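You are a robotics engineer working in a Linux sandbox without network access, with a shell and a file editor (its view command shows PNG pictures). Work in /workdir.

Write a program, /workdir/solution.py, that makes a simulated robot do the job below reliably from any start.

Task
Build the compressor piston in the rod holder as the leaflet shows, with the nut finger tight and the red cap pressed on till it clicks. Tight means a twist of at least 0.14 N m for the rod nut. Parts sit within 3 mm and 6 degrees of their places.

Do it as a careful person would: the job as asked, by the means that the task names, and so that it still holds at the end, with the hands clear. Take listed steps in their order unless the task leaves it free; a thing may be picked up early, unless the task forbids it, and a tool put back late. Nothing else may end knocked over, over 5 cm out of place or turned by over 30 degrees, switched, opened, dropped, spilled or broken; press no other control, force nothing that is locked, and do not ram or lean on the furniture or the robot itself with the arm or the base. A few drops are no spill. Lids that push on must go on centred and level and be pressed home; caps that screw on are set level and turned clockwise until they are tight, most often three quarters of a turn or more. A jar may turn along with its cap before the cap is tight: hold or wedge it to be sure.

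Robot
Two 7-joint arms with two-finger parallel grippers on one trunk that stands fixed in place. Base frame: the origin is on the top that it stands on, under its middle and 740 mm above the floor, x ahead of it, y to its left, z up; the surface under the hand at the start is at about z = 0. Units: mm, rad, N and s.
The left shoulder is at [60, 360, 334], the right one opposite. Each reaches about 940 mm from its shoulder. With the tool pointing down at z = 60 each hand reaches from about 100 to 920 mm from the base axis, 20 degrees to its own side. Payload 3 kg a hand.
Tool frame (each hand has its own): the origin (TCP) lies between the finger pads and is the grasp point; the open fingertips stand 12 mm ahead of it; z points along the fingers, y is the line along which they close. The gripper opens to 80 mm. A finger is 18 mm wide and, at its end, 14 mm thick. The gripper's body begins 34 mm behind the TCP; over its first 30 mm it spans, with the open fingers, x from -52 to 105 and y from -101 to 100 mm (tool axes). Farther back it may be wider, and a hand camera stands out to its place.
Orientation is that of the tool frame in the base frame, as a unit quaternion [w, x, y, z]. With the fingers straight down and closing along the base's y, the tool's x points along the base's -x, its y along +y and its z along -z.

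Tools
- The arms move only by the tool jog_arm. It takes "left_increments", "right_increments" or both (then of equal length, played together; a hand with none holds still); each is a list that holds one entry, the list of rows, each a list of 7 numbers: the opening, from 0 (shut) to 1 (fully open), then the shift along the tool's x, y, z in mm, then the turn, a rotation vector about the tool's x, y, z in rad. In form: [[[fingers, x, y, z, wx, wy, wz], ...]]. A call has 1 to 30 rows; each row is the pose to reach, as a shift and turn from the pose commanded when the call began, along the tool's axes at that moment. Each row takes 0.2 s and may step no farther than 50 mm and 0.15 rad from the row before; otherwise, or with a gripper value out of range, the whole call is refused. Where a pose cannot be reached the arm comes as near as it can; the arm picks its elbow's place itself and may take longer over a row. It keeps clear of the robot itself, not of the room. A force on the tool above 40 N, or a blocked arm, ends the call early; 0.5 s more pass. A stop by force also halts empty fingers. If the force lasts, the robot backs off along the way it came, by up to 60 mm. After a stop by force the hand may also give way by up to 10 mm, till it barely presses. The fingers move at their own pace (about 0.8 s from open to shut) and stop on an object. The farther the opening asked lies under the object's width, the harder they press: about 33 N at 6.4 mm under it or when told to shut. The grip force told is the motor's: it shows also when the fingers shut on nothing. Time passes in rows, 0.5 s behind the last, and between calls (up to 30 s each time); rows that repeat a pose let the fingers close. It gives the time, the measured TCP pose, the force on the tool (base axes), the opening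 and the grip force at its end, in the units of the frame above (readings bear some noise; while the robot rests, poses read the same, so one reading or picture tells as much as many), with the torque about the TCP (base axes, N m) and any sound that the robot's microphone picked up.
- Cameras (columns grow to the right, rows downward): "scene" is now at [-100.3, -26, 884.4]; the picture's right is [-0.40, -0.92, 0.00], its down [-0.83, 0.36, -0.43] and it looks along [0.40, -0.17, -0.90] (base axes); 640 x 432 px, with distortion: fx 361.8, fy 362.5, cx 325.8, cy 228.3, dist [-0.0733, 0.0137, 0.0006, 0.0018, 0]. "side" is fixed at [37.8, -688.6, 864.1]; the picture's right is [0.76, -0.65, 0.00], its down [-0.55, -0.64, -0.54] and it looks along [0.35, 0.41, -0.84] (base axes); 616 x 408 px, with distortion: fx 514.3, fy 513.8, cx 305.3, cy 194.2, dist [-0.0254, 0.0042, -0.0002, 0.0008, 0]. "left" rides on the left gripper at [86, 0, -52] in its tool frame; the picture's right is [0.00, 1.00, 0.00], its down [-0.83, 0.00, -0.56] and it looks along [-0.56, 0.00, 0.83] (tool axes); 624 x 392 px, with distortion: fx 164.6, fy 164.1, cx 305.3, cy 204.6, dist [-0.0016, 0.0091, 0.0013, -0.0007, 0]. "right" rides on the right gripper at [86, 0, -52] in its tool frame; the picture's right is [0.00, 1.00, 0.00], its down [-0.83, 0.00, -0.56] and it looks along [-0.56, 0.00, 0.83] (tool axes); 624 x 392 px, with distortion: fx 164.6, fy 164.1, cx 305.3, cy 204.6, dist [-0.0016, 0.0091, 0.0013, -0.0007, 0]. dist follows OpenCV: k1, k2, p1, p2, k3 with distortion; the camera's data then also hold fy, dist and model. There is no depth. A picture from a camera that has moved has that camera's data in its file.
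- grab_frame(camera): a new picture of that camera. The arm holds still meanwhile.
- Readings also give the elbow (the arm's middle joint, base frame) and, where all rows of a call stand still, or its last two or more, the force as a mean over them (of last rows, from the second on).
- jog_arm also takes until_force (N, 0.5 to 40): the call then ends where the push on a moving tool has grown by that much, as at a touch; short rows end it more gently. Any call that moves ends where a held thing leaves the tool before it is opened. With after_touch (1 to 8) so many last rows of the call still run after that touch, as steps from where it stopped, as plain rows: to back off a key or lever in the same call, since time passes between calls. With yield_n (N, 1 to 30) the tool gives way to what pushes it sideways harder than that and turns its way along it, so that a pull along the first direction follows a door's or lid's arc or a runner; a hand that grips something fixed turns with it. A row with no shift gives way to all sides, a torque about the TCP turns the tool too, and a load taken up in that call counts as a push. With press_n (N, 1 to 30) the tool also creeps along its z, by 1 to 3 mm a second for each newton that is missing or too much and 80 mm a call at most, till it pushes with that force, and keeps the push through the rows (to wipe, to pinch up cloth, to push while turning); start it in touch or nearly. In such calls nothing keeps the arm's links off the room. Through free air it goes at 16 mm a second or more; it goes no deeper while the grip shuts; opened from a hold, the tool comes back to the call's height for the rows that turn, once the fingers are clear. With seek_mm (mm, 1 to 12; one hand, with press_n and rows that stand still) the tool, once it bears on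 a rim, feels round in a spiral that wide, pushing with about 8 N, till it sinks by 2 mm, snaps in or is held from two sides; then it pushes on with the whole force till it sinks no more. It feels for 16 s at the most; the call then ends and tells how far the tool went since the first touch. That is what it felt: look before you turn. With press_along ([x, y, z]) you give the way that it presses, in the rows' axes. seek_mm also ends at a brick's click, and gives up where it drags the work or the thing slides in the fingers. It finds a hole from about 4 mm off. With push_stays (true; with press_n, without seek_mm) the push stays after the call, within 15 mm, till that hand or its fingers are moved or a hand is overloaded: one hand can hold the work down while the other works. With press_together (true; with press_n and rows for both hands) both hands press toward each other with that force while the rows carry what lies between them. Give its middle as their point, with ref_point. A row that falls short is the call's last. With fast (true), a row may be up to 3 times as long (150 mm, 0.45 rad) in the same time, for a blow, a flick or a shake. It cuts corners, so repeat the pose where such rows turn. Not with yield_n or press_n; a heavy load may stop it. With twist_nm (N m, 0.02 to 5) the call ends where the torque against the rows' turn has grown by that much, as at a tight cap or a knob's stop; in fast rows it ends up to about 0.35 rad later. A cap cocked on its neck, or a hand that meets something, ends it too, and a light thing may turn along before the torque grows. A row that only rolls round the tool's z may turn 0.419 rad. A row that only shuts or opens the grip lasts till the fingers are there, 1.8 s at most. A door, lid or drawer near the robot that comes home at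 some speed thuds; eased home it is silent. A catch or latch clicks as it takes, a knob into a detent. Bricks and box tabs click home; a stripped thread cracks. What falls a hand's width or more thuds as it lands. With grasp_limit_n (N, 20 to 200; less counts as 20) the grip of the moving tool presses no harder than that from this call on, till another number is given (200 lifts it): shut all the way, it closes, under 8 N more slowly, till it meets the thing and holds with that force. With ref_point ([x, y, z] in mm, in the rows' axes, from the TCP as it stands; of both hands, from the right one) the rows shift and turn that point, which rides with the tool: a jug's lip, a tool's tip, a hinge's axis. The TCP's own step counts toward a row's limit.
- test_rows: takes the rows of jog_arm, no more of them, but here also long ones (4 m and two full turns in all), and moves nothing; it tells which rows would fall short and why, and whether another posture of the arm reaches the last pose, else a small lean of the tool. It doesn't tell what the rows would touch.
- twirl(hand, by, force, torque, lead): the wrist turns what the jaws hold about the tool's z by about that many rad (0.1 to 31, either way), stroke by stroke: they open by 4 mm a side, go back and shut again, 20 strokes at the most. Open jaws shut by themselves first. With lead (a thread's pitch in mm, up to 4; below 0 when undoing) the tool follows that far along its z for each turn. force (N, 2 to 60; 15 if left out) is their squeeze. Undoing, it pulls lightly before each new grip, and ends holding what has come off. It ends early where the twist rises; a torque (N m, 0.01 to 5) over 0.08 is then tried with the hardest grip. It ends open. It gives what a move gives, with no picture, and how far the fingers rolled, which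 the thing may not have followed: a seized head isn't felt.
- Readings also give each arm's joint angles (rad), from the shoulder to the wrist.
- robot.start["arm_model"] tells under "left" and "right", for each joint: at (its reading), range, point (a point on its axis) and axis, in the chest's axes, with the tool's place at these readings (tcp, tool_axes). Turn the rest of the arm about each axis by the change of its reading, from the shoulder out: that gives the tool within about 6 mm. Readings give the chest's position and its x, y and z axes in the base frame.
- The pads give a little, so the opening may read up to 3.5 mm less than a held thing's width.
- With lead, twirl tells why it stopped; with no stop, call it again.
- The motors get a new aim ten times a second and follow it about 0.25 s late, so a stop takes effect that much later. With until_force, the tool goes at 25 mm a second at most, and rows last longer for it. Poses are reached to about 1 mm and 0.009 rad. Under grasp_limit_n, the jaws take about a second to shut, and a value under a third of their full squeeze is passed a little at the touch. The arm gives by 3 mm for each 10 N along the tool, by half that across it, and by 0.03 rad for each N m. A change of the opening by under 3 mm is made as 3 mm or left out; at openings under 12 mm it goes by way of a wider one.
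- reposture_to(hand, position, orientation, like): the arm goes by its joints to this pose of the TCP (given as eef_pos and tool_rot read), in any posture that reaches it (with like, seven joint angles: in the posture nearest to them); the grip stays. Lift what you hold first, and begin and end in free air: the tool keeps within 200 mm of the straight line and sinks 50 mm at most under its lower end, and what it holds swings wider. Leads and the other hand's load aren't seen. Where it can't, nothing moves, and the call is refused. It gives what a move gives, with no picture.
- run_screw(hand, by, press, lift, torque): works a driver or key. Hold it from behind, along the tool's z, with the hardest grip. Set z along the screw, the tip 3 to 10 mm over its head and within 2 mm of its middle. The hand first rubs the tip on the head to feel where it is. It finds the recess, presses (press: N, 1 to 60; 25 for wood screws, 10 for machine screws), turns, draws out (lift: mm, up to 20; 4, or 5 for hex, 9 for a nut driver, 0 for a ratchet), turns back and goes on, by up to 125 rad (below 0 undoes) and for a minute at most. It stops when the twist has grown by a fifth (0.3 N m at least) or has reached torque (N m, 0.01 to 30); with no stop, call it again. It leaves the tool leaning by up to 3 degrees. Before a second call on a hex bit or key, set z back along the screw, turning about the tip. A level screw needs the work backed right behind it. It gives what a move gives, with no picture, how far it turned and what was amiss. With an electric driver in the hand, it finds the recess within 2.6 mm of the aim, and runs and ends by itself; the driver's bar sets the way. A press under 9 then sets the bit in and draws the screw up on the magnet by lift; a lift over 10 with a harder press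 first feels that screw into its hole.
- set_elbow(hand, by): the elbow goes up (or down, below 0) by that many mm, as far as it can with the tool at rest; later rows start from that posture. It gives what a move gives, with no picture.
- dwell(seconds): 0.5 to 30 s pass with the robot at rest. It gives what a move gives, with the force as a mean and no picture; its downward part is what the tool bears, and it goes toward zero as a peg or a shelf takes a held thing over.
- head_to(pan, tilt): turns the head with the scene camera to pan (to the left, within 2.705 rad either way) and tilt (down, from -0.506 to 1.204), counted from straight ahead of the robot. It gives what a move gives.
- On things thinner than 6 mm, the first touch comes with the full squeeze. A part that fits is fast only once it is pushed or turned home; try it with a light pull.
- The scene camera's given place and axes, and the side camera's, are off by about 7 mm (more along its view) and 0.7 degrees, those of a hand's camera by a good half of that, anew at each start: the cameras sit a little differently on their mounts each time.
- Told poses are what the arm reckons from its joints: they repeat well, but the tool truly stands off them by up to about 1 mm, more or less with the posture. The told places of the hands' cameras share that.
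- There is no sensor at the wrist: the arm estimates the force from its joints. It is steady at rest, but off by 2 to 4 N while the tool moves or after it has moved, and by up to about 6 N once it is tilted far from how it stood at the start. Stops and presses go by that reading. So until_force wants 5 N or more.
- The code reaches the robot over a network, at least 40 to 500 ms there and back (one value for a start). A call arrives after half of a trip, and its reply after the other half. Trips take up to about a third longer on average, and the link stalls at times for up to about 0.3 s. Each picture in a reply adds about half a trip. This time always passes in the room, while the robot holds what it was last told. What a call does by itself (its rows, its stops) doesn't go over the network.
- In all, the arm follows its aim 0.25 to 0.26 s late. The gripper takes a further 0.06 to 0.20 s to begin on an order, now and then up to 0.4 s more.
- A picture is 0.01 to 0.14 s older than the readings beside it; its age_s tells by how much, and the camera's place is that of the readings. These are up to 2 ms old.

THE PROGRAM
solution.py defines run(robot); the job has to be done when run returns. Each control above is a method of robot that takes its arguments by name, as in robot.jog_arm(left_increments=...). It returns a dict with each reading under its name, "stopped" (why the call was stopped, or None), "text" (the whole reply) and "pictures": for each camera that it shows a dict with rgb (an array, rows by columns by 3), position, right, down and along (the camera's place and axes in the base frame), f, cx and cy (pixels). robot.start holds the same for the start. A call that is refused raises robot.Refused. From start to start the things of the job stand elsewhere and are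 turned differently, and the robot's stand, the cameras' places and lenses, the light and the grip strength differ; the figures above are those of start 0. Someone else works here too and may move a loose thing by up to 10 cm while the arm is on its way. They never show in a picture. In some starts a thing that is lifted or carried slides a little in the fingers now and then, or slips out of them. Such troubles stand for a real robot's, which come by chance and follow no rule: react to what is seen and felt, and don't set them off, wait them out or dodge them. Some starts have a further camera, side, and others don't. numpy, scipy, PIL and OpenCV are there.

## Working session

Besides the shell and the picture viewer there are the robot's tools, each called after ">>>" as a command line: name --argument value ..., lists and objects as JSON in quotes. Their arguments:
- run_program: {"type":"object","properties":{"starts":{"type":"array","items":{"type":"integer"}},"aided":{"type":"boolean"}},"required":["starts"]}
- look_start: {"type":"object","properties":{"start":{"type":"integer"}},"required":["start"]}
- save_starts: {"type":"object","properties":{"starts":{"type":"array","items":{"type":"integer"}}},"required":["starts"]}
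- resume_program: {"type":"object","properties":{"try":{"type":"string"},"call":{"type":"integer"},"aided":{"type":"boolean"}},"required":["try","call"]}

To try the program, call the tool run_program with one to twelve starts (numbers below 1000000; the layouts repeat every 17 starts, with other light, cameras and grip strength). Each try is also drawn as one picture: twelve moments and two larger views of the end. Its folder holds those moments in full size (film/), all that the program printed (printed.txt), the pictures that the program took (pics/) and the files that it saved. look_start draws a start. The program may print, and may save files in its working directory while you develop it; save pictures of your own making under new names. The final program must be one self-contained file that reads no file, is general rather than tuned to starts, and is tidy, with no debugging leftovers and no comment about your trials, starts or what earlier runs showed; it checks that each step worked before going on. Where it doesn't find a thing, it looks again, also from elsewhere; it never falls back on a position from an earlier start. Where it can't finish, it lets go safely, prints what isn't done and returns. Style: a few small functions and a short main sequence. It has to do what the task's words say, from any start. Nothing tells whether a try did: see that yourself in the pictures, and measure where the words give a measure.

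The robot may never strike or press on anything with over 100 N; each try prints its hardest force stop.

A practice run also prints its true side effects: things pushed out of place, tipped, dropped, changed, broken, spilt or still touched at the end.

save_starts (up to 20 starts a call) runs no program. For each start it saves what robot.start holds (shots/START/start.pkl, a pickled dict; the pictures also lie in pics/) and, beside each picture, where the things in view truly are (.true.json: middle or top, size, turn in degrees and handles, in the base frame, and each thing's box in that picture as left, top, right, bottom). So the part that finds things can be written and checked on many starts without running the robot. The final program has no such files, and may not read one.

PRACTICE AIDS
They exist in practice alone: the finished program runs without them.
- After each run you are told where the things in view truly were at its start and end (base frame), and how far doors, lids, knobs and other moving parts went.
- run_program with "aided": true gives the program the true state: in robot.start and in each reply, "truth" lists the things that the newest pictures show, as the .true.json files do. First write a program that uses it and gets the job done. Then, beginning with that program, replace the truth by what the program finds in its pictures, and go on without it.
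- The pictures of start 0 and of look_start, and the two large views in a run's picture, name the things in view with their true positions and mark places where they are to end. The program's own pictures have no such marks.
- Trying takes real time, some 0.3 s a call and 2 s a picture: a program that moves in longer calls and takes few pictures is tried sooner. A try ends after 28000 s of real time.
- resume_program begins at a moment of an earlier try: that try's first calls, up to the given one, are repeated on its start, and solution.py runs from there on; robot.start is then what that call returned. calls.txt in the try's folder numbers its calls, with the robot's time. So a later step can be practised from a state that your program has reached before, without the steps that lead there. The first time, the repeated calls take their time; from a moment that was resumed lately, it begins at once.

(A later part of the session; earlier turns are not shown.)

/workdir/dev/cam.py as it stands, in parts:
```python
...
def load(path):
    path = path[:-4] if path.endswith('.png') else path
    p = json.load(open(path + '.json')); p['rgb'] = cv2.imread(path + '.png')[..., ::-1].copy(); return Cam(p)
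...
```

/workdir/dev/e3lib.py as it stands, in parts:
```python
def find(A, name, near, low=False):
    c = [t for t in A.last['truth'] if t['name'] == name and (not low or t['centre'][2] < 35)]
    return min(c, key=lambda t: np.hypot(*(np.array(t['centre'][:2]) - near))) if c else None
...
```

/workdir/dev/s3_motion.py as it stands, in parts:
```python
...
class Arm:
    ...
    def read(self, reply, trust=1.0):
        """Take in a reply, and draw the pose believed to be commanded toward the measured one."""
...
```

```bash
cd /workdir; grep -v "^  loose" runs/064*/log.txt | cut -c1-200 | head -50
```

```text
fixtures [0.88, 0.68, 0.65] [358.0, 222.0, 0.0, -1.54, 0.0] [542.0, 406.0, 0.0, -1.14, 0.0] [484.0, -28.0, 0.0, -1.41, 0.0]
rack [521.53, 453.02, 0.0, -1.16, 0.0] 0.46 258.36 [563.25, 357.99, 0.0, 1.99, 0.0] 0.25 -84.88
1 PIC build_in/check_rack/look
  lifted 0.25 0.38
2 jog_arm l build_in/check_rack/touch_down t 147.1 p [521.8, 452.4, 166.8] w 11.5 F [0.3, -0.5, -3.2] q [-0.2, 0.05, -0.0, 2.49, 0.01, 0.6, 0.85] {'until_force': 8}  
3 jog_arm l build_in/check_rack/let_go/grip t 148.5 p [521.7, 452.2, 165.4] w 43.6 F [-0.2, 0.0, -1.1] q [-0.2, 0.06, -0.0, 2.49, 0.01, 0.6, 0.85]   
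4 jog_arm l build_in/check_rack/let_go/leave t 149.9 p [520.9, 451.7, 255.0] w 43.6 F [1.8, 0.3, -1.6] q [-0.19, -0.13, -0.0, 2.43, 0.0, 0.84, 0.85]   
STEP rod 0 10
6 jog_arm l build_in/build_in/deliver/pick/reach_for/approach/go t 153.1 p [521.3, 452.9, 207.6] w 43.6 F [0.4, 0.4, 1.0] q [-0.14, -0.04, -0.06, 2.47, -0.01, 0.71, 0.07]   
7 PIC build_in/build_in/deliver/pick/spot/look
  spot rod [519.67, 452.93, 10.0, -1.14, 0.0] 0.43 1.86
  grasp left Hold(leans=(0,), point=(0, 0, 0), height=156, opening=44, width=11.5) [0.26, -0.0, -0.0]
8 jog_arm l build_in/build_in/deliver/pick/go t 154.4 p [519.7, 453.1, 207.9] w 43.6 F [0.7, 0.7, 0.3] q [-0.14, -0.04, -0.06, 2.48, -0.01, 0.7, 0.07]   
9 jog_arm l build_in/build_in/deliver/pick/touch_down t 157.3 p [519.8, 452.9, 165.8] w 43.6 F [-1.4, 0.0, 0.5] q [-0.14, 0.05, -0.06, 2.5, 0.0, 0.59, 0.06] {'until_force': 10}  
10 PIC build_in/build_in/deliver/pick/spot/look
  spot rod [519.79, 453.0, 10.0, -1.14, 0.0] 0.44 0.14
11 jog_arm l build_in/build_in/deliver/pick/go t 158.7 p [519.8, 452.9, 165.9] w 43.6 F [-1.4, 0.2, 0.5] q [-0.14, 0.05, -0.06, 2.5, 0.0, 0.59, 0.06]   
12 jog_arm l build_in/build_in/deliver/pick/grip t 160.1 p [519.8, 452.8, 165.9] w 11.5 F [-1.1, -0.1, 0.6] q [-0.14, 0.05, -0.06, 2.5, 0.0, 0.59, 0.06]   
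  width 11.5
13 jog_arm l build_in/build_in/deliver/pick/go t 161.9 p [520.0, 453.2, 207.8] w 11.5 F [1.2, 0.4, -3.2] q [-0.14, -0.04, -0.06, 2.48, -0.01, 0.71, 0.07]   
14 PIC build_in/build_in/deliver/pick/check_rack/look
  lifted 0.45 0.22
15 jog_arm l build_in/build_in/deliver/place/approach/leave t 163.3 p [519.5, 453.5, 255.2] w 11.5 F [-0.6, -1.4, -2.7] q [-0.14, -0.13, -0.06, 2.44, -0.01, 0.84, 0.07]   
17 jog_arm l build_in/build_in/deliver/place/approach/go t 166.3 p [378.1, 218.4, 242.0] w 11.5 F [-0.1, -0.5, -1.8] q [0.21, -0.5, 0.22, 2.81, 0.15, 0.83, 0.14]   
18 jog_arm l build_in/build_in/deliver/place/gauge/touch_down t 170.7 p [378.5, 218.4, 200.1] w 11.5 F [0.7, 0.1, -1.8] q [0.21, -0.39, 0.24, 2.86, 0.15, 0.67, 0.15] {'until_force': 8}  
  gauge 0.1
19 jog_arm l build_in/build_in/deliver/place/gauge/rise/go t 171.7 p [378.3, 218.6, 220.3] w 11.5 F [0.8, -0.5, -2.0] q [0.21, -0.45, 0.23, 2.84, 0.15, 0.75, 0.15]   
20 PIC build_in/build_in/deliver/place/aim/look
  held [0.37, 0.88, -0.2, 0.0, 0.0] 0.45
21 jog_arm l build_in/build_in/deliver/place/lower/go t 173.8 p [357.8, 221.3, 206.8] w 11.5 F [-0.5, -0.9, -2.5] q [0.23, -0.48, 0.24, 2.91, 0.17, 0.71, 0.15]   
22 jog_arm l build_in/build_in/deliver/place/lower/feel_in/touch_down t 177.4 p [358.7, 220.3, 192.9] w 11.5 F [-0.3, -0.9, -2.6] q [0.23, -0.44, 0.24, 2.92, 0.17, 0.66, 0.15] {'until_force': 8}  
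23 jog_arm l build_in/build_in/deliver/place/lower/feel_in/touch_down t 180.7 p [359.3, 220.0, 165.9] w 11.5 F [0.2, 0.0, -1.4] q [0.22, -0.34, 0.26, 2.93, 0.16, 0.55, 0.15] {'until_force': 8}  
  lower [0.0, 0.0, 0.0, 0.0, 0.0] [0.63, -0.75, -0.2] stopped in row 13 (left hand): the force on the tool changed by as much as was asked; the commanded pose now lies on the row's line, as far along 
24 jog_arm l build_in/build_in/deliver/place/let_go/grip t 182.1 p [359.3, 220.0, 165.8] w 43.6 F [0.1, 0.2, 1.0] q [0.22, -0.34, 0.26, 2.93, 0.16, 0.55, 0.15]   
25 jog_arm l build_in/build_in/deliver/place/let_go/leave t 183.4 p [358.9, 220.0, 255.2] w 43.6 F [0.4, 0.7, -0.7] q [0.24, -0.6, 0.22, 2.85, 0.16, 0.89, 0.14]   
27 jog_arm l build_in/build_in/is_seated/approach/go t 185.8 p [358.7, 221.8, 254.9] w 0.0 F [0.9, -1.2, -0.4] q [0.2, -0.61, 0.25, 2.85, 0.18, 0.89, 0.3]   
28 jog_arm l build_in/build_in/is_seated/touch_down t 190.1 p [359.8, 221.5, 207.2] w 0.0 F [2.2, -0.6, 1.2] q [0.2, -0.48, 0.27, 2.9, 0.19, 0.72, 0.3] {'until_force': 8}  
  pat 0.2 stopped in row 18 (left hand): the force on the tool changed by as much as was asked; the commanded pose now lies on the row's line, as far along as the tool got 
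29 jog_arm l build_in/build_in/is_seated/leave t 191.3 p [358.6, 221.9, 254.9] w 0.0 F [0.0, -0.6, -1.2] q [0.2, -0.61, 0.25, 2.85, 0.18, 0.9, 0.3]   
```

```bash
cd /workdir; mkdir -p dev/old/v44; cp dev/s[1-4]_*.py dev/old/v44/; dev/final 2>/dev/null; (time (dev/py dev/plan.py 0 1 2 3 4 5 6 7 > /tmp/p1.txt 2>&1 & dev/py dev/plan.py 8 9 10 11 12 13 14 15 16 > /tmp/p2.txt 2>&1; wait)) 2>&1 | grep real; cat /tmp/p1.txt /tmp/p2.txt | grep -v aside
```

```text
1373 lines; longest 131
real	2m50.924s
0 cal 0.8 1.1 0.7 0.4 0.2 1.4 0.2 1.4 0.2 1.1 0.9 0.3 2.0 2.0 1.3 2.2 F1.7 2.8 homes 4
1 cal 1.2 1.3 3.2 0.1 0.6 0.2 0.5 0.3 0.7 0.1 0.3 0.2 1.9 2.1 0.4 1.7 1.2 ? homes 2
2 cal 1.2 1.3 0.4 0.1 1.3 0.2 0.5 0.3 1.0 0.2 0.2 0.2 1.9 2.0 0.3 1.7 1.2 ? homes 2
3 cal 1.2 1.4 0.4 0.1 1.7 0.2 1.7 0.8 0.7 0.1 0.2 0.1 1.9 2.0 0.5 1.7 1.3 ? homes 2
4 cal 1.2 1.3 0.5 0.2 1.7 0.2 0.6 0.8 0.9 0.1 0.2 0.1 2.0 2.1 0.4 1.7 1.1 ? homes 1
5 cal 0.8 1.1 0.9 0.6 0.3 0.3 0.5 1.7 2.2 1.5 0.9 0.6 1.9 2.0 0.3 1.7 2.5 2.7 homes 4
6 cal 1.2 1.3 0.8 0.1 1.1 0.2 0.3 0.2 1.4 0.1 0.3 0.1 2.5 2.3 0.3 1.8 1.1 ? homes 0
7 cal 1.2 1.3 0.6 0.1 2.9 0.2 2.5 0.5 1.3 0.1 0.2 0.1 2.1 2.5 0.3 1.8 1.1 2.7 homes 2
8 cal 1.2 1.3 2.4 0.2 1.0 0.2 1.5 0.4 3.2 0.1 0.3 0.1 2.1 2.3 0.5 1.7 1.2 ? homes 1
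9 cal 1.2 1.4 (F0.00 1.5) 1.7 0.1 1.3 0.2 1.2 0.9 1.3 0.2 0.3 0.2 2.0 2.1 0.5 1.7 2.0 1.1 homes 3
10 cal 1.2 1.4 0.6 0.1 0.7 0.1 1.1 1.3 0.7 0.1 0.5 0.2 2.1 2.1 0.7 2.0 0.8 ? homes 1
11 cal 1.2 1.3 1.6 0.1 0.2 0.2 0.7 0.4 1.1 0.2 0.2 0.2 1.9 2.0 0.4 1.7 1.2 0.2 homes 2
12 cal 1.2 1.3 (F0.00 0.4) 0.2 0.1 0.5 0.3 1.4 0.4 1.0 0.1 0.5 0.2 2.3 2.4 0.4 1.7 1.1 3.0 homes 3
13 cal 1.2 1.3 0.5 0.1 1.0 0.1 1.6 0.2 1.2 0.9 0.8 0.2 2.2 2.3 0.6 1.7 1.1 ? homes 1
14 cal 0.8 1.1 0.7 0.5 0.2 1.0 0.4 0.4 0.1 1.6 0.3 0.8 1.9 2.0 0.3 1.7 F1.8 ? homes 7
15 cal 1.2 1.3 1.2 0.1 0.4 0.2 2.5 0.4 1.0 0.2 0.8 0.4 2.1 2.1 0.5 1.8 0.8 ? homes 1
16 cal 1.2 1.3 0.4 0.1 1.8 0.2 0.6 0.2 ? 0.2 0.3 0.2 2.0 2.1 0.3 1.7 2.1 0.2 homes 2
```

>>> run_program --starts '[1012,1013,1014,1015,1016,1017,1018,1019,1020,1021,1022,1025]'

```text
start 1012: the program ran to its end; ended at 1123 s after 525 calls; force stops 0; side effects: none; picture: runs/065_start1012/film.png
truly, at the start (base frame, mm): piston rod middle [520.0, 476.0, 103.0], turned -105.0 degrees; bottom plate middle [278.0, 261.0, 10.0], turned -96.0 degrees; rider band middle [257.0, -71.0, 6.0], turned -63.0 degrees; ring carrier middle [177.0, 213.0, 7.0], turned -91.0 degrees; scraper ring middle [361.0, 0.0, 4.0], turned -109.0 degrees; ring carrier middle [210.0, 396.0, 7.0], turned -83.0 degrees; sealing ring middle [206.0, 131.0, 4.0], turned -70.0 degrees; ring carrier middle [150.0, 504.0, 7.0], turned -64.0 degrees; sealing ring middle [210.0, 39.0, 4.0], turned -117.0 degrees; band carrier middle [362.0, 334.0, 9.0], turned -64.0 degrees; rider band middle [404.0, -102.0, 6.0], turned -100.0 degrees; dowel pin middle [507.0, 428.0, 21.0], turned -105.0 degrees; dowel pin middle [499.0, 399.0, 21.0], turned -105.0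 degrees; top plate middle [331.0, 431.0, 5.0], turned -73.0 degrees; rod washer middle [491.0, 368.0, 20.0], turned -105.0 degrees; rod nut middle [407.0, 132.0, 6.0], turned -66.0 degrees
truly, at the end (base frame, mm): piston rod middle [360.0, 220.0, 103.0], turned -90.0 degrees; bottom plate middle [360.0, 220.0, 90.0], turned -131.0 degrees; rider band middle [360.0, 220.0, 94.0], turned -49.0 degrees; ring carrier middle [360.0, 220.0, 107.0], turned -94.0 degrees; scraper ring middle [360.0, 220.0, 109.0], turned -51.0 degrees; ring carrier middle [360.0, 220.0, 120.0], turned -115.0 degrees; sealing ring middle [360.0, 220.0, 122.0], turned -71.0 degrees; ring carrier middle [360.0, 220.0, 133.0], turned -141.0 degrees; sealing ring middle [360.0, 220.0, 136.0], turned -89.0 degrees; band carrier middle [360.0, 220.0, 149.0], turned -91.0 degrees; rider band middle [360.0, 219.0, 151.0], turned -12.0 degrees; dowel pin middle [360.0, 203.0, 155.0], turned 123.0 degrees; dowel pin middle [360.0, 236.0, 155.0], turned -122.0 degrees; top plate middle [360.0, 220.0, 162.0], turned -91.0 degrees; rod washer middle [360.0, 219.0, 169.0], turned -153.0 degrees; rod nut middle [360.0, 220.0, 177.0], turned -3.0 degrees
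The piston is built.

start 1013: the program ran to its end; ended at 1017 s after 484 calls; force stops 0; side effects: none; picture: runs/065_start1013/film.png
truly, at the start (base frame, mm): piston rod middle [504.0, 354.0, 103.0], turned -99.0 degrees; bottom plate middle [356.0, 344.0, 10.0], turned -64.0 degrees; rider band middle [146.0, -23.0, 6.0], turned -124.0 degrees; ring carrier middle [233.0, 335.0, 7.0], turned -71.0 degrees; scraper ring middle [335.0, 39.0, 4.0], turned -80.0 degrees; ring carrier middle [261.0, 429.0, 7.0], turned -85.0 degrees; sealing ring middle [248.0, 219.0, 4.0], turned -78.0 degrees; ring carrier middle [169.0, 505.0, 7.0], turned -67.0 degrees; sealing ring middle [256.0, 46.0, 4.0], turned -97.0 degrees; band carrier middle [431.0, 448.0, 9.0], turned -69.0 degrees; rider band middle [258.0, -102.0, 6.0], turned -74.0 degrees; dowel pin middle [496.0, 305.0, 21.0], turned -99.0 degrees; dowel pin middle [491.0, 275.0, 21.0], turned -99.0 degrees; top plate middle [277.0, 530.0, 5.0], turned -68.0 degrees; rod washer middle [486.0, 244.0, 20.0], turned -99.0 degrees; rod nut middle [249.0, 109.0, 6.0], turned -79.0 degrees
truly, at the end (base frame, mm): piston rod middle [360.0, 220.0, 103.0], turned -89.0 degrees; bottom plate middle [360.0, 220.0, 90.0], turned -108.0 degrees; rider band middle [361.0, 220.0, 94.0], turned -111.0 degrees; ring carrier middle [360.0, 220.0, 120.0], turned -101.0 degrees; scraper ring middle [360.0, 220.0, 109.0], turned -79.0 degrees; ring carrier middle [360.0, 220.0, 107.0], turned -114.0 degrees; sealing ring middle [360.0, 220.0, 122.0], turned 12.0 degrees; ring carrier middle [360.0, 220.0, 133.0], turned -142.0 degrees; sealing ring middle [360.0, 220.0, 136.0], turned -67.0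 degrees; band carrier middle [360.0, 220.0, 149.0], turned -89.0 degrees; rider band middle [360.0, 220.0, 151.0], turned -45.0 degrees; dowel pin middle [360.0, 204.0, 155.0], turned 146.0 degrees; dowel pin middle [360.0, 237.0, 155.0], turned -101.0 degrees; top plate middle [360.0, 220.0, 162.0], turned -90.0 degrees; rod washer middle [360.0, 220.0, 169.0], turned -140.0 degrees; rod nut middle [360.0, 220.0, 177.0], turned -74.0 degrees
The piston is built.

start 1014: the program ran to its end; ended at 1097 s after 555 calls; force stops 0; side effects: none; picture: runs/065_start1014/film.png
truly, at the start (base frame, mm): piston rod middle [518.0, 338.0, 103.0], turned -70.0 degrees; bottom plate middle [270.0, 205.0, 10.0], turned -103.0 degrees; rider band middle [220.0, -76.0, 6.0], turned -74.0 degrees; ring carrier middle [190.0, 221.0, 7.0], turned -85.0 degrees; scraper ring middle [378.0, -17.0, 4.0], turned -56.0 degrees; ring carrier middle [261.0, 422.0, 7.0], turned -124.0 degrees; sealing ring middle [182.0, 119.0, 4.0], turned -97.0 degrees; ring carrier middle [369.0, 427.0, 7.0], turned -56.0 degrees; sealing ring middle [241.0, 19.0, 4.0], turned -111.0 degrees; band carrier middle [400.0, 343.0, 9.0], turned -93.0 degrees; rider band middle [355.0, -126.0, 6.0], turned -95.0 degrees; dowel pin middle [535.0, 291.0, 21.0], turned -70.0 degrees; dowel pin middle [545.0, 263.0, 21.0], turned -70.0 degrees; top plate middle [277.0, 520.0, 5.0], turned -56.0 degrees; rod washer middle [555.0, 233.0, 20.0], turned -70.0 degrees; rod nut middle [301.0, 116.0, 6.0], turned -76.0 degrees
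truly, at the end (base frame, mm): piston rod middle [360.0, 220.0, 103.0], turned -90.0 degrees; bottom plate middle [360.0, 220.0, 90.0], turned 2.0 degrees; rider band middle [360.0, 220.0, 94.0], turned -43.0 degrees; ring carrier middle [360.0, 220.0, 133.0], turned -40.0 degrees; scraper ring middle [360.0, 220.0, 109.0], turned 34.0 degrees; ring carrier middle [360.0, 220.0, 120.0], turned -155.0 degrees; sealing ring middle [360.0, 220.0, 122.0], turned -82.0 degrees; ring carrier middle [360.0, 220.0, 107.0], turned -116.0 degrees; sealing ring middle [361.0, 220.0, 136.0], turned -82.0 degrees; band carrier middle [360.0, 220.0, 149.0], turned -88.0 degrees; rider band middle [360.0, 220.0, 151.0], turned 30.0 degrees; dowel pin middle [360.0, 237.0, 156.0], turned -145.0 degrees; dowel pin middle [361.0, 204.0, 155.0], turned 108.0 degrees; top plate middle [360.0, 220.0, 162.0], turned -88.0 degrees; rod washer middle [360.0, 220.0, 169.0], turned -162.0 degrees; rod nut middle [360.0, 220.0, 177.0], turned 35.0 degrees
rider band: the arm stopped: stopped in row 5 (left hand): the held thing left the tool; the commanded pose is now the measured one
The piston is built.

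start 1015: the program ran to its end; ended at 1182 s after 529 calls; force stops 0; side effects: none; picture: runs/065_start1015/film.png
truly, at the start (base frame, mm): piston rod middle [416.0, 442.0, 103.0], turned -69.0 degrees; bottom plate middle [258.0, 259.0, 10.0], turned -64.0 degrees; rider band middle [150.0, -8.0, 6.0], turned -97.0 degrees; ring carrier middle [170.0, 260.0, 7.0], turned -77.0 degrees; scraper ring middle [381.0, -2.0, 4.0], turned -130.0 degrees; ring carrier middle [185.0, 430.0, 7.0], turned -104.0 degrees; sealing ring middle [225.0, 135.0, 4.0], turned -92.0 degrees; ring carrier middle [217.0, 531.0, 7.0], turned -83.0 degrees; sealing ring middle [255.0, 9.0, 4.0], turned -87.0 degrees; band carrier middle [318.0, 375.0, 9.0], turned -79.0 degrees; rider band middle [341.0, -111.0, 6.0], turned -106.0 degrees; dowel pin middle [445.0, 367.0, 21.0], turned -69.0 degrees; top plate middle [314.0, 493.0, 5.0], turned -63.0 degrees; rod washer middle [457.0, 337.0, 20.0], turned -69.0 degrees; rod nut middle [469.0, 231.0, 6.0], turned -64.0 degrees; thread cap middle [324.0, 122.0, 7.0], turned -111.0 degrees
truly, at the end (base frame, mm): piston rod middle [360.0, 220.0, 103.0], turned -90.0 degrees; bottom plate middle [360.0, 220.0, 90.0], turned -61.0 degrees; rider band middle [360.0, 221.0, 94.0], turned -68.0 degrees; ring carrier middle [360.0, 220.0, 120.0], turned -63.0 degrees; scraper ring middle [360.0, 221.0, 109.0], turned -45.0 degrees; ring carrier middle [360.0, 220.0, 133.0], turned -135.0 degrees; sealing ring middle [360.0, 220.0, 122.0], turned -33.0 degrees; ring carrier middle [360.0, 220.0, 107.0], turned -144.0 degrees; sealing ring middle [360.0, 220.0, 136.0], turned -82.0 degrees; band carrier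 middle [360.0, 220.0, 149.0], turned -89.0 degrees; rider band middle [360.0, 221.0, 151.0], turned -62.0 degrees; dowel pin middle [360.0, 204.0, 155.0], turned 142.0 degrees; dowel pin middle [360.0, 237.0, 156.0], turned -131.0 degrees; top plate middle [360.0, 220.0, 162.0], turned -89.0 degrees; rod washer middle [359.0, 220.0, 169.0], turned -70.0 degrees; rod nut middle [360.0, 220.0, 177.0], turned -111.0 degrees
sealing ring: it is not where it was
The piston is built.

start 1016: the program ran to its end; ended at 1023 s after 477 calls; force stops 0; side effects: none; picture: runs/065_start1016/film.png
truly, at the start (base frame, mm): piston rod middle [453.0, 444.0, 103.0], turned -86.0 degrees; bottom plate middle [313.0, 344.0, 10.0], turned -90.0 degrees; rider band middle [148.0, -66.0, 6.0], turned -52.0 degrees; ring carrier middle [265.0, 200.0, 7.0], turned -119.0 degrees; scraper ring middle [359.0, -6.0, 4.0], turned -86.0 degrees; ring carrier middle [204.0, 337.0, 7.0], turned -72.0 degrees; sealing ring middle [165.0, 234.0, 4.0], turned -92.0 degrees; ring carrier middle [208.0, 452.0, 7.0], turned -74.0 degrees; sealing ring middle [198.0, 109.0, 4.0], turned -75.0 degrees; band carrier middle [351.0, 429.0, 9.0], turned -96.0 degrees; rider band middle [274.0, -114.0, 6.0], turned -104.0 degrees; dowel pin middle [458.0, 364.0, 21.0], turned -86.0 degrees; top plate middle [231.0, 538.0, 5.0], turned -123.0 degrees; rod washer middle [460.0, 332.0, 20.0], turned -86.0 degrees; rod nut middle [336.0, 85.0, 6.0], turned -53.0 degrees; thread cap middle [299.0, 130.0, 7.0], turned -55.0 degrees
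truly, at the end (base frame, mm): piston rod middle [360.0, 220.0, 103.0], turned -90.0 degrees; bottom plate middle [360.0, 220.0, 90.0], turned -137.0 degrees; rider band middle [360.0, 220.0, 151.0], turned -10.0 degrees; ring carrier middle [360.0, 220.0, 107.0], turned -45.0 degrees; scraper ring middle [360.0, 220.0, 109.0], turned -12.0 degrees; ring carrier middle [360.0, 220.0, 120.0], turned -104.0 degrees; sealing ring middle [360.0, 220.0, 136.0], turned -63.0 degrees; ring carrier middle [360.0, 220.0, 133.0], turned -122.0 degrees; sealing ring middle [360.0, 220.0, 122.0], turned -32.0 degrees; band carrier middle [360.0, 220.0, 149.0], turned 89.0 degrees; rider band middle [360.0, 220.0, 94.0], turned -91.0 degrees; dowel pin middle [359.0, 204.0, 155.0], turned 48.0 degrees; dowel pin middle [360.0, 237.0, 155.0], turned -87.0 degrees; top plate middle [360.0, 220.0, 162.0], turned 87.0 degrees; rod washer middle [360.0, 221.0, 169.0], turned -163.0 degrees; rod nut middle [360.0, 220.0, 177.0], turned -22.0 degrees
The piston is built.

start 1017: the program ran to its end; ended at 1347 s after 573 calls; force stops 0; side effects: none; picture: runs/065_start1017/film.png
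truly, at the start (base frame, mm): piston rod middle [488.0, 76.0, 103.0], turned -94.0 degrees; bottom plate middle [231.0, -169.0, 10.0], turned -68.0 degrees; rider band middle [222.0, -479.0, 6.0], turned -120.0 degrees; ring carrier middle [243.0, -68.0, 7.0], turned -101.0 degrees; scraper ring middle [397.0, -393.0, 4.0], turned -106.0 degrees; ring carrier middle [136.0, -66.0, 7.0], turned -80.0 degrees; sealing ring middle [192.0, -260.0, 4.0], turned -71.0 degrees; ring carrier middle [212.0, 50.0, 7.0], turned -59.0 degrees; sealing ring middle [300.0, -370.0, 4.0], turned -69.0 degrees; band carrier middle [338.0, 9.0, 9.0], turned -60.0 degrees; rider band middle [396.0, -490.0, 6.0], turned -99.0 degrees; dowel pin middle [485.0, 26.0, 21.0], turned -94.0 degrees; dowel pin middle [483.0, -4.0, 21.0], turned -94.0 degrees; top plate middle [306.0, 146.0, 5.0], turned -109.0 degrees; rod washer middle [481.0, -36.0, 20.0], turned -94.0 degrees; rod nut middle [294.0, -225.0, 6.0], turned -84.0 degrees
truly, at the end (base frame, mm): piston rod middle [360.0, -180.0, 103.0], turned -90.0 degrees; bottom plate middle [360.0, -180.0, 90.0], turned -114.0 degrees; rider band middle [360.0, -180.0, 151.0], turned -47.0 degrees; ring carrier middle [360.0, -180.0, 107.0], turned -132.0 degrees; scraper ring middle [360.0, -180.0, 109.0], turned 72.0 degrees; ring carrier middle [360.0, -180.0, 120.0], turned -82.0 degrees; sealing ring middle [360.0, -180.0, 136.0], turned -87.0 degrees; ring carrier middle [360.0, -180.0, 133.0], turned -43.0 degrees; sealing ring middle [360.0, -180.0, 122.0], turned -40.0 degrees; band carrier middle [360.0, -180.0, 149.0], turned -92.0 degrees; rider band middle [360.0, -180.0, 94.0], turned 5.0 degrees; dowel pin middle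 [360.0, -197.0, 155.0], turned -47.0 degrees; dowel pin middle [361.0, -164.0, 155.0], turned 116.0 degrees; top plate middle [360.0, -180.0, 162.0], turned 89.0 degrees; rod washer middle [360.0, -180.0, 169.0], turned -112.0 degrees; rod nut middle [360.0, -180.0, 177.0], turned -113.0 degrees
ring carrier: it is not where it was
The piston is built.

start 1018: the program ran to its end; ended at 1796 s after 796 calls; force stops 0; side effects: none; picture: runs/065_start1018/film.png
truly, at the start (base frame, mm): piston rod middle [494.0, 346.0, 103.0], turned -85.0 degrees; bottom plate middle [401.0, 328.0, 10.0], turned -80.0 degrees; rider band middle [164.0, -68.0, 6.0], turned -117.0 degrees; ring carrier middle [212.0, 251.0, 7.0], turned -61.0 degrees; scraper ring middle [430.0, -3.0, 4.0], turned -65.0 degrees; ring carrier middle [238.0, 412.0, 7.0], turned -54.0 degrees; sealing ring middle [205.0, 160.0, 4.0], turned -75.0 degrees; ring carrier middle [222.0, 556.0, 7.0], turned -85.0 degrees; sealing ring middle [176.0, 36.0, 4.0], turned -107.0 degrees; band carrier middle [431.0, 452.0, 9.0], turned -122.0 degrees; rider band middle [274.0, -97.0, 6.0], turned -98.0 degrees; dowel pin middle [499.0, 296.0, 21.0], turned -85.0 degrees; dowel pin middle [502.0, 266.0, 21.0], turned -85.0 degrees; top plate middle [338.0, 511.0, 5.0], turned -118.0 degrees; rod washer middle [505.0, 234.0, 20.0], turned -85.0 degrees; rod nut middle [363.0, 75.0, 6.0], turned -99.0 degrees
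truly, at the end (base frame, mm): piston rod middle [360.0, 220.0, 103.0], turned 89.0 degrees; bottom plate middle [360.0, 220.0, 90.0], turned 173.0 degrees; rider band middle [359.0, 220.0, 151.0], turned 129.0 degrees; ring carrier middle [360.0, 220.0, 120.0], turned -2.0 degrees; scraper ring middle [360.0, 220.0, 109.0], turned 39.0 degrees; ring carrier middle [360.0, 220.0, 133.0], turned -85.0 degrees; sealing ring middle [360.0, 219.0, 122.0], turned -31.0 degrees; ring carrier middle [360.0, 220.0, 107.0], turned -161.0 degrees; sealing ring middle [359.0, 220.0, 136.0], turned -63.0 degrees; band carrier middle [360.0, 220.0, 149.0], turned -93.0 degrees; rider band middle [360.0, 219.0, 94.0], turned -99.0 degrees; dowel pin middle [359.0, 203.0, 155.0], turned 155.0 degrees; dowel pin middle [360.0, 236.0, 155.0], turned -81.0 degrees; top plate middle [360.0, 220.0, 162.0], turned -92.0 degrees; rod washer middle [360.0, 220.0, 169.0], turned -143.0 degrees; rod nut middle [360.0, 220.0, 177.0], turned -130.0 degrees
rider band: the arm stopped: stopped in row 9 (left hand): the held thing left the tool; the commanded pose is now the measured one
cap: the arm stopped: stopped in row 4 (right hand): the held thing left the tool; the commanded pose is now the measured one
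The piston is built.

start 1019: the program ran to its end; ended at 1127 s after 538 calls; force stops 0; side effects: none; picture: runs/065_start1019/film.png
truly, at the start (base frame, mm): piston rod middle [513.0, 340.0, 103.0], turned -99.0 degrees; bottom plate middle [368.0, 343.0, 10.0], turned -70.0 degrees; rider band middle [145.0, -30.0, 6.0], turned -65.0 degrees; ring carrier middle [226.0, 244.0, 7.0], turned -105.0 degrees; scraper ring middle [389.0, 12.0, 4.0], turned -97.0 degrees; ring carrier middle [276.0, 393.0, 7.0], turned -121.0 degrees; sealing ring middle [263.0, 97.0, 4.0], turned -61.0 degrees; sealing ring middle [176.0, 92.0, 4.0], turned -85.0 degrees; band carrier middle [405.0, 427.0, 9.0], turned -97.0 degrees; rider band middle [337.0, -96.0, 6.0], turned -107.0 degrees; dowel pin middle [505.0, 290.0, 21.0], turned -99.0 degrees; dowel pin middle [501.0, 261.0, 21.0], turned -99.0 degrees; top plate middle [330.0, 538.0, 5.0], turned -80.0 degrees; rod washer middle [495.0, 229.0, 20.0], turned -99.0 degrees; rod nut middle [305.0, 167.0, 6.0], turned -79.0 degrees; thread cap middle [363.0, 97.0, 7.0], turned -82.0 degrees
truly, at the end (base frame, mm): piston rod middle [360.0, 220.0, 103.0], turned -89.0 degrees; bottom plate middle [360.0, 220.0, 90.0], turned -102.0 degrees; rider band middle [360.0, 220.0, 151.0], turned -39.0 degrees; ring carrier middle [360.0, 220.0, 107.0], turned -34.0 degrees; scraper ring middle [360.0, 220.0, 109.0], turned -6.0 degrees; ring carrier middle [360.0, 220.0, 120.0], turned -174.0 degrees; sealing ring middle [360.0, 220.0, 122.0], turned -30.0 degrees; sealing ring middle [360.0, 220.0, 136.0], turned -38.0 degrees; band carrier middle [360.0, 220.0, 149.0], turned -96.0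 degrees; rider band middle [359.0, 220.0, 94.0], turned -45.0 degrees; dowel pin middle [358.0, 204.0, 155.0], turned 122.0 degrees; dowel pin middle [361.0, 236.0, 155.0], turned -86.0 degrees; top plate middle [360.0, 220.0, 162.0], turned -96.0 degrees; rod washer middle [360.0, 220.0, 169.0], turned -166.0 degrees; rod nut middle [360.0, 220.0, 177.0], turned -6.0 degrees; thread cap middle [360.0, 220.0, 193.0], turned -66.0 degrees
ring carrier: it is not where it was
The piston is built.

start 1020: the program ran to its end; ended at 1263 s after 536 calls; force stops 0; side effects: none; picture: runs/065_start1020/film.png
truly, at the start (base frame, mm): piston rod middle [528.0, 51.0, 103.0], turned -88.0 degrees; bottom plate middle [250.0, -138.0, 10.0], turned -68.0 degrees; rider band middle [255.0, -507.0, 6.0], turned -111.0 degrees; ring carrier middle [222.0, -47.0, 7.0], turned -96.0 degrees; scraper ring middle [389.0, -435.0, 4.0], turned -71.0 degrees; ring carrier middle [178.0, 35.0, 7.0], turned -78.0 degrees; sealing ring middle [179.0, -260.0, 4.0], turned -81.0 degrees; ring carrier middle [282.0, 39.0, 7.0], turned -114.0 degrees; sealing ring middle [213.0, -360.0, 4.0], turned -95.0 degrees; band carrier middle [369.0, 21.0, 9.0], turned -79.0 degrees; rider band middle [390.0, -526.0, 6.0], turned -98.0 degrees; dowel pin middle [529.0, 1.0, 21.0], turned -88.0 degrees; dowel pin middle [531.0, -29.0, 21.0], turned -88.0 degrees; top plate middle [336.0, 162.0, 5.0], turned -111.0 degrees; rod washer middle [532.0, -61.0, 20.0], turned -88.0 degrees; rod nut middle [269.0, -215.0, 6.0], turned -104.0 degrees
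truly, at the end (base frame, mm): piston rod middle [360.0, -180.0, 103.0], turned -90.0 degrees; bottom plate middle [360.0, -180.0, 90.0], turned -98.0 degrees; rider band middle [359.0, -180.0, 94.0], turned -36.0 degrees; ring carrier middle [360.0, -180.0, 107.0], turned -81.0 degrees; scraper ring middle [360.0, -180.0, 109.0], turned 65.0 degrees; ring carrier middle [360.0, -180.0, 133.0], turned -124.0 degrees; sealing ring middle [360.0, -180.0, 122.0], turned -80.0 degrees; ring carrier middle [360.0, -180.0, 120.0], turned -129.0 degrees; sealing ring middle [360.0, -180.0, 136.0], turned -94.0 degrees; band carrier middle [360.0, -180.0, 149.0], turned -91.0 degrees; rider band middle [360.0, -180.0, 151.0], turned 36.0 degrees; dowel pin middle [360.0, -197.0, 155.0], turned 48.0 degrees; dowel pin middle [360.0, -164.0, 155.0], turned 102.0 degrees; top plate middle [360.0, -180.0, 162.0], turned -90.0 degrees; rod washer middle [361.0, -180.0, 169.0], turned -98.0 degrees; rod nut middle [360.0, -180.0, 177.0], turned -161.0 degrees
top plate: the arm stopped: stopped in row 6 (right hand): the held thing left the tool; the commanded pose is now the measured one
The piston is built.

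start 1021: the program ran to its end; ended at 1157 s after 472 calls; force stops 0; side effects: none; picture: runs/065_start1021/film.png
truly, at the start (base frame, mm): piston rod middle [481.0, 404.0, 103.0], turned -61.0 degrees; bottom plate middle [251.0, 248.0, 10.0], turned -88.0 degrees; rider band middle [142.0, -72.0, 6.0], turned -95.0 degrees; ring carrier middle [291.0, 350.0, 7.0], turned -61.0 degrees; scraper ring middle [406.0, 19.0, 4.0], turned -87.0 degrees; ring carrier middle [303.0, 433.0, 7.0], turned -93.0 degrees; sealing ring middle [203.0, 141.0, 4.0], turned -66.0 degrees; ring carrier middle [212.0, 501.0, 7.0], turned -78.0 degrees; sealing ring middle [231.0, 21.0, 4.0], turned -83.0 degrees; band carrier middle [384.0, 335.0, 9.0], turned -99.0 degrees; rider band middle [350.0, -76.0, 6.0], turned -99.0 degrees; dowel pin middle [505.0, 360.0, 21.0], turned -61.0 degrees; dowel pin middle [519.0, 334.0, 21.0], turned -61.0 degrees; top plate middle [306.0, 511.0, 5.0], turned -95.0 degrees; rod washer middle [534.0, 306.0, 20.0], turned -61.0 degrees; rod nut middle [357.0, 138.0, 6.0], turned -88.0 degrees
truly, at the end (base frame, mm): piston rod middle [360.0, 220.0, 103.0], turned -91.0 degrees; bottom plate middle [360.0, 220.0, 90.0], turned 1.0 degrees; rider band middle [360.0, 220.0, 151.0], turned -67.0 degrees; ring carrier middle [360.0, 220.0, 107.0], turned -93.0 degrees; scraper ring middle [360.0, 220.0, 109.0], turned -13.0 degrees; ring carrier middle [360.0, 220.0, 120.0], turned -139.0 degrees; sealing ring middle [361.0, 220.0, 122.0], turned -37.0 degrees; ring carrier middle [360.0, 220.0, 133.0], turned -140.0 degrees; sealing ring middle [360.0, 221.0, 136.0], turned -54.0 degrees; band carrier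 middle [360.0, 220.0, 149.0], turned -90.0 degrees; rider band middle [360.0, 220.0, 94.0], turned -70.0 degrees; dowel pin middle [360.0, 204.0, 155.0], turned 72.0 degrees; dowel pin middle [360.0, 237.0, 155.0], turned -125.0 degrees; top plate middle [360.0, 220.0, 162.0], turned -90.0 degrees; rod washer middle [360.0, 220.0, 169.0], turned -163.0 degrees; rod nut middle [360.0, 220.0, 177.0], turned -56.0 degrees
The piston is built.

start 1022: the program ran to its end; ended at 1189 s after 561 calls; force stops 0; side effects: none; picture: runs/065_start1022/film.png
truly, at the start (base frame, mm): piston rod middle [523.0, 451.0, 103.0], turned -66.0 degrees; bottom plate middle [380.0, 328.0, 10.0], turned -102.0 degrees; rider band middle [206.0, -77.0, 6.0], turned -112.0 degrees; ring carrier middle [241.0, 226.0, 7.0], turned -102.0 degrees; scraper ring middle [326.0, -24.0, 4.0], turned -79.0 degrees; ring carrier middle [176.0, 441.0, 7.0], turned -83.0 degrees; sealing ring middle [284.0, 139.0, 4.0], turned -86.0 degrees; ring carrier middle [222.0, 529.0, 7.0], turned -73.0 degrees; sealing ring middle [153.0, 35.0, 4.0], turned -103.0 degrees; band carrier middle [358.0, 406.0, 9.0], turned -82.0 degrees; rider band middle [354.0, -129.0, 6.0], turned -109.0 degrees; dowel pin middle [543.0, 405.0, 21.0], turned -66.0 degrees; dowel pin middle [555.0, 378.0, 21.0], turned -66.0 degrees; top plate middle [337.0, 564.0, 5.0], turned -111.0 degrees; rod washer middle [569.0, 348.0, 20.0], turned -66.0 degrees; rod nut middle [344.0, 64.0, 6.0], turned -81.0 degrees
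truly, at the end (base frame, mm): piston rod middle [360.0, 220.0, 103.0], turned -91.0 degrees; bottom plate middle [360.0, 220.0, 90.0], turned -133.0 degrees; rider band middle [360.0, 221.0, 94.0], turned -139.0 degrees; ring carrier middle [360.0, 220.0, 107.0], turned -43.0 degrees; scraper ring middle [360.0, 220.0, 109.0], turned -111.0 degrees; ring carrier middle [360.0, 220.0, 133.0], turned -175.0 degrees; sealing ring middle [360.0, 220.0, 136.0], turned 2.0 degrees; ring carrier middle [360.0, 220.0, 120.0], turned -165.0 degrees; sealing ring middle [360.0, 220.0, 122.0], turned -120.0 degrees; band carrier middle [360.0, 220.0, 149.0], turned -90.0 degrees; rider band middle [360.0, 220.0, 151.0], turned -112.0 degrees; dowel pin middle [360.0, 204.0, 155.0], turned 121.0 degrees; dowel pin middle [360.0, 237.0, 155.0], turned -127.0 degrees; top plate middle [360.0, 220.0, 162.0], turned 89.0 degrees; rod washer middle [360.0, 220.0, 169.0], turned -158.0 degrees; rod nut middle [360.0, 220.0, 177.0], turned -28.0 degrees
rider band: it is not where it was
The piston is built.

start 1025: the program ran to its end; ended at 1082 s after 489 calls; force stops 0; side effects: none; picture: runs/065_start1025/film.png
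truly, at the start (base frame, mm): piston rod middle [518.0, 31.0, 103.0], turned -98.0 degrees; bottom plate middle [218.0, -186.0, 10.0], turned -116.0 degrees; rider band middle [234.0, -510.0, 6.0], turned -72.0 degrees; ring carrier middle [186.0, -47.0, 7.0], turned -87.0 degrees; scraper ring middle [335.0, -392.0, 4.0], turned -62.0 degrees; ring carrier middle [248.0, 27.0, 7.0], turned -96.0 degrees; sealing ring middle [215.0, -302.0, 4.0], turned -79.0 degrees; ring carrier middle [213.0, 122.0, 7.0], turned -97.0 degrees; sealing ring middle [213.0, -426.0, 4.0], turned -96.0 degrees; band carrier middle [324.0, 33.0, 9.0], turned -100.0 degrees; rider band middle [414.0, -497.0, 6.0], turned -123.0 degrees; dowel pin middle [512.0, -19.0, 21.0], turned -98.0 degrees; dowel pin middle [508.0, -48.0, 21.0], turned -98.0 degrees; top plate middle [407.0, 136.0, 5.0], turned -114.0 degrees; rod washer middle [504.0, -80.0, 20.0], turned -98.0 degrees; rod nut middle [388.0, -272.0, 6.0], turned -89.0 degrees
truly, at the end (base frame, mm): piston rod middle [360.0, -180.0, 103.0], turned -90.0 degrees; bottom plate middle [360.0, -180.0, 90.0], turned -160.0 degrees; rider band middle [361.0, -180.0, 151.0], turned -13.0 degrees; ring carrier middle [360.0, -180.0, 107.0], turned -87.0 degrees; scraper ring middle [361.0, -180.0, 109.0], turned -17.0 degrees; ring carrier middle [360.0, -180.0, 120.0], turned -126.0 degrees; sealing ring middle [361.0, -180.0, 122.0], turned -65.0 degrees; ring carrier middle [360.0, -180.0, 133.0], turned -112.0 degrees; sealing ring middle [361.0, -180.0, 136.0], turned -51.0 degrees; band carrier middle [360.0, -180.0, 149.0], turned -88.0 degrees; rider band middle [360.0, -180.0, 94.0], turned 28.0 degrees; dowel pin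 middle [360.0, -164.0, 155.0], turned 111.0 degrees; top plate middle [360.0, -180.0, 162.0], turned 92.0 degrees; rod washer middle [361.0, -180.0, 169.0], turned -116.0 degrees; rod nut middle [360.0, -180.0, 177.0], turned -17.0 degrees; thread cap middle [360.0, -180.0, 193.0], turned -52.0 degrees
The piston is built.
```

```bash
cd /workdir; cat > dev/t27.py <<'E'
import glob,re,pickle,numpy as np
w=lambda a:(a+90+90)%180-90
rows=[]
for d in sorted(glob.glob('/workdir/runs/0[3-5]*')):
    try: L=open(d+'/log.txt').read()
    except: continue
    if 'STEP cap' not in L or 'STEP rod' not in L: continue
    out=[]
    def at(step,names,which=-1):
        i=L.index('STEP '+step); j=L.find('STEP',i+5); seg=L[i:j if j>0 else None]
        ns=re.findall(r'^(\d+) PIC .*aim',seg,re.M)
        if not ns: return [np.nan]*len(names)
        T=pickle.load(open(d+'/p%03d.pkl'%int(ns[which]),'rb'))['truth'] or []
        return [next((w(t['yaw']) for t in T if t['name']==n),np.nan) for n in names]
    r=at('dowel pin -17',['band carrier'])+at('top plate',['band carrier'])+at('washer',['band carrier','top plate'])+at('nut',['band carrier','top plate'])+at('cap',['band carrier','top plate','piston rod'])
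    tw=re.findall(r'^  twirl (\[.*?\])',L,re.M); al=re.findall(r'^  align (\S+)',L,re.M)
    print(d[14:],r,'align',al,[eval(t)[2] for t in tw]); rows.append(r)
R=np.array(rows); print(np.nanmean(R,0).round(1), np.nanstd(R,0).round(1))
print('drag', np.sort(R[:,7]-R[:,5]))
E
dev/py dev/t27.py
```

```text
030_start101 [0.0, 1.0, 1.0, 0.0, 0.0, 0.0, 0.0, 0.0, 1.0] align ['0.0'] [190.8, 184.5, 184.2]
030_start71 [-1.0, -1.0, -1.0, -2.0, -1.0, -2.0, -4.0, -5.0, -1.0] align ['0.01'] [190.6, 185.4, 185.0]
030_start86 [1.0, 1.0, 1.0, 0.0, 1.0, 0.0, -2.0, -2.0, -1.0] align ['0.0'] [190.6, 185.9, 184.6]
030_start88 [-1.0, -1.0, -1.0, -2.0, -14.0, -13.0, -14.0, -13.0, -2.0] align ['-0.05'] [190.7, 185.6, 184.8]
030_start90 [-1.0, -2.0, -2.0, 0.0, -2.0, 0.0, -1.0, -1.0, 1.0] align ['0.08'] [192.5, 187.3, 185.6]
030_start92 [0.0, 0.0, 0.0, 1.0, 0.0, 1.0, 0.0, 0.0, 0.0] align ['0.02'] [190.1, 186.1, 185.0]
030_start93 [2.0, 3.0, 3.0, 0.0, 3.0, 0.0, 4.0, 2.0, 2.0] align ['-0.02'] [190.8, 185.4, 185.3]
030_start97 [1.0, 1.0, 0.0, 0.0, 0.0, 0.0, 0.0, 0.0, 1.0] align ['0.0'] [190.5, 186.3, 186.2]
031_start103 [-1.0, 0.0, 0.0, 0.0, 0.0, 0.0, -2.0, -2.0, 0.0] align ['0.04'] [191.4, 186.8, 185.5]
037_start113 [0.0, -2.0, -2.0, 0.0, -2.0, 0.0, -3.0, -1.0, 0.0] align ['0.07'] [190.8, 184.4]
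037_start114 [0.0, 1.0, 1.0, 0.0, 1.0, 0.0, 0.0, -1.0, 0.0] align ['0.02'] [191.6, 185.8, 185.8]
039_start119 [1.0, 1.0, 1.0, 0.0, 1.0, 0.0, -1.0, -1.0, -1.0] align ['-0.02'] [193.1, 189.4, 188.0]
039_start120 [-2.0, -3.0, -3.0, -1.0, -3.0, -1.0, -4.0, -4.0, 0.0] align ['0.05'] [191.0, 185.6, 185.4]
039_start121 [2.0, 2.0, 3.0, 2.0, 3.0, 2.0, 0.0, 0.0, -1.0] align ['-0.08'] [192.6, 187.0]
039_start122 [0.0, 0.0, 0.0, 1.0, 0.0, 1.0, -1.0, 0.0, 0.0] align ['0.04'] [191.9, 187.8, 186.8]
039_start123 [0.0, -1.0, -1.0, -2.0, -1.0, -2.0, -1.0, -2.0, 1.0] align ['0.01'] [190.7, 184.7, 184.5]
039_start124 [-1.0, -1.0, -1.0, 0.0, -1.0, 0.0, -1.0, -1.0, 1.0] align ['0.01'] [191.7, 187.1, 185.7]
039_start125 [-2.0, -2.0, -2.0, -1.0, -2.0, -2.0, -5.0, -5.0, -1.0] align ['0.04'] [191.0, 185.0, 184.5]
040_start127 [2.0, 1.0, 1.0, 3.0, 1.0, 3.0, -2.0, -1.0, -1.0] align ['0.01'] [191.5, 187.9, 187.3]
040_start128 [0.0, 1.0, 1.0, 1.0, 1.0, 1.0, 1.0, 1.0, 0.0] align ['0.01'] [190.3, 185.3, 184.5]
040_start129 [3.0, 3.0, 3.0, 1.0, 3.0, 1.0, 3.0, 2.0, 1.0] align ['-0.02'] [191.1, 186.7, 185.8]
040_start130 [-1.0, 1.0, 1.0, 1.0, 1.0, 1.0, 1.0, 1.0, 0.0] align ['-0.0'] [191.3, 185.8]
040_start131 [0.0, -1.0, 0.0, 1.0, 0.0, 1.0, -2.0, -2.0, -2.0] align ['0.06'] [190.4, 184.4]
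040_start132 [2.0, 2.0, 2.0, 1.0, 2.0, 1.0, 3.0, 3.0, 1.0] align ['0.03'] [191.3, 186.4, 185.6]
040_start133 [2.0, 2.0, 2.0, 2.0, 2.0, 2.0, 1.0, 1.0, 0.0] align ['0.03'] [192.2, 188.2, 188.0]
040_start134 [0.0, 0.0, 0.0, 2.0, 0.0, 2.0, -1.0, 1.0, 0.0] align ['0.04'] [190.3, 185.0, 184.0]
040_start135 [2.0, -1.0, -1.0, 2.0, -1.0, 2.0, -3.0, -1.0, -2.0] align ['0.06'] [190.2, 183.9]
040_start143 [-2.0, -3.0, -3.0, 0.0, -3.0, 0.0, -4.0, -2.0, 1.0] align ['0.07'] [190.5, 185.0, 184.4]
041_start136 [1.0, 1.0, 1.0, 1.0, 1.0, 1.0, 1.0, 1.0, 0.0] align ['0.05'] [193.1, 187.7, 186.7]
041_start137 [-1.0, -1.0, -1.0, 1.0, -1.0, 1.0, 0.0, 1.0, 1.0] align ['-0.01'] [190.4, 184.6]
041_start139 [1.0, 3.0, 3.0, 3.0, 3.0, 3.0, 0.0, 0.0, -1.0] align ['-0.01'] [190.6, 186.1, 185.4]
046_start201 [0.0, 0.0, 0.0, 1.0, 0.0, 1.0, 0.0, 0.0, 1.0] align ['0.03'] [191.9, 187.6, 186.7]
046_start202 [2.0, 0.0, 0.0, 1.0, 0.0, 1.0, -1.0, 0.0, 0.0] align ['0.04'] [192.1, 186.1, 185.9]
046_start205 [3.0, 3.0, 2.0, 2.0, 2.0, 2.0, 1.0, 1.0, 0.0] align ['0.03'] [191.7, 186.7, 186.5]
048_start206 [3.0, 2.0, 2.0, -1.0, 2.0, -1.0, -1.0, -3.0, -2.0] align ['0.0'] [191.1, 186.8, 185.4]
048_start207 [0.0, 1.0, 1.0, 0.0, 1.0, 0.0, -2.0, -3.0, -1.0] align ['0.01'] [190.9, 186.3, 186.0]
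048_start208 [1.0, 0.0, 0.0, 0.0, 0.0, 0.0, -1.0, -1.0, 0.0] align ['0.04'] [190.7, 185.7, 185.6]
048_start210 [1.0, 2.0, 2.0, 2.0, 2.0, 2.0, 2.0, 2.0, 1.0] align ['0.01'] [190.3, 186.4, 185.0]
048_start211 [0.0, -1.0, 0.0, 3.0, 0.0, 3.0, -2.0, 0.0, 0.0] align ['0.06'] [190.7, 185.5, 185.3]
048_start212 [3.0, -2.0, -1.0, 1.0, -1.0, 0.0, -2.0, -1.0, 1.0] align ['0.09'] [190.4, 186.5, 186.0]
048_start213 [1.0, 1.0, 1.0, 2.0, 1.0, 2.0, -1.0, -1.0, 0.0] align ['0.04'] [191.6, 187.1, 187.5]
048_start214 [2.0, 2.0, 2.0, 1.0, 2.0, 1.0, 2.0, 2.0, 0.0] align ['-0.0'] [190.8, 185.2]
048_start215 [0.0, 0.0, 1.0, 2.0, 1.0, 2.0, 0.0, 0.0, 0.0] align ['-0.03'] [191.6, 187.2, 187.1]
048_start216 [3.0, 4.0, 0.0, -2.0, 0.0, -2.0, 0.0, -2.0, 0.0] align ['0.02'] [190.8, 186.1, 185.2]
048_start217 [1.0, 0.0, 0.0, 0.0, 0.0, 0.0, 1.0, 0.0, 1.0] align ['0.03'] [189.7, 183.8, 183.7]
059_start1005 [2.0, 2.0, 2.0, 3.0, 2.0, 3.0, 2.0, 3.0, 1.0] align ['0.01'] [192.0, 186.1]
059_start218 [-1.0, -1.0, -1.0, 2.0, -1.0, 2.0, nan, nan, nan] align ['0.03'] [193.5, 190.2, 189.8]
059_start221 [0.0, 0.0, 0.0, 3.0, 0.0, 2.0, 2.0, 4.0, 0.0] align ['0.05'] [192.9, 189.5, 190.0]
059_start226 [0.0, 1.0, 0.0, 1.0, 0.0, 1.0, -4.0, -3.0, -2.0] align ['-0.0'] [192.9, 189.0, 187.6]
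[ 0.6  0.4  0.3  0.7  0.1  0.4 -0.9 -0.7 -0. ] [1.4 1.6 1.5 1.3 2.5 2.3 2.7 2.6 1. ]
drag [-4. -4. -3. -3. -3. -3. -3. -3. -3. -3. -3. -2. -2. -2. -2. -2. -2. -1.
 -1. -1. -1. -1. -1. -1. -1. -1. -1. -1. -1. -1. -1.  0.  0.  0.  0.  0.
  0.  0.  0.  0.  0.  0.  0.  1.  1.  2.  2.  2. nan]
```

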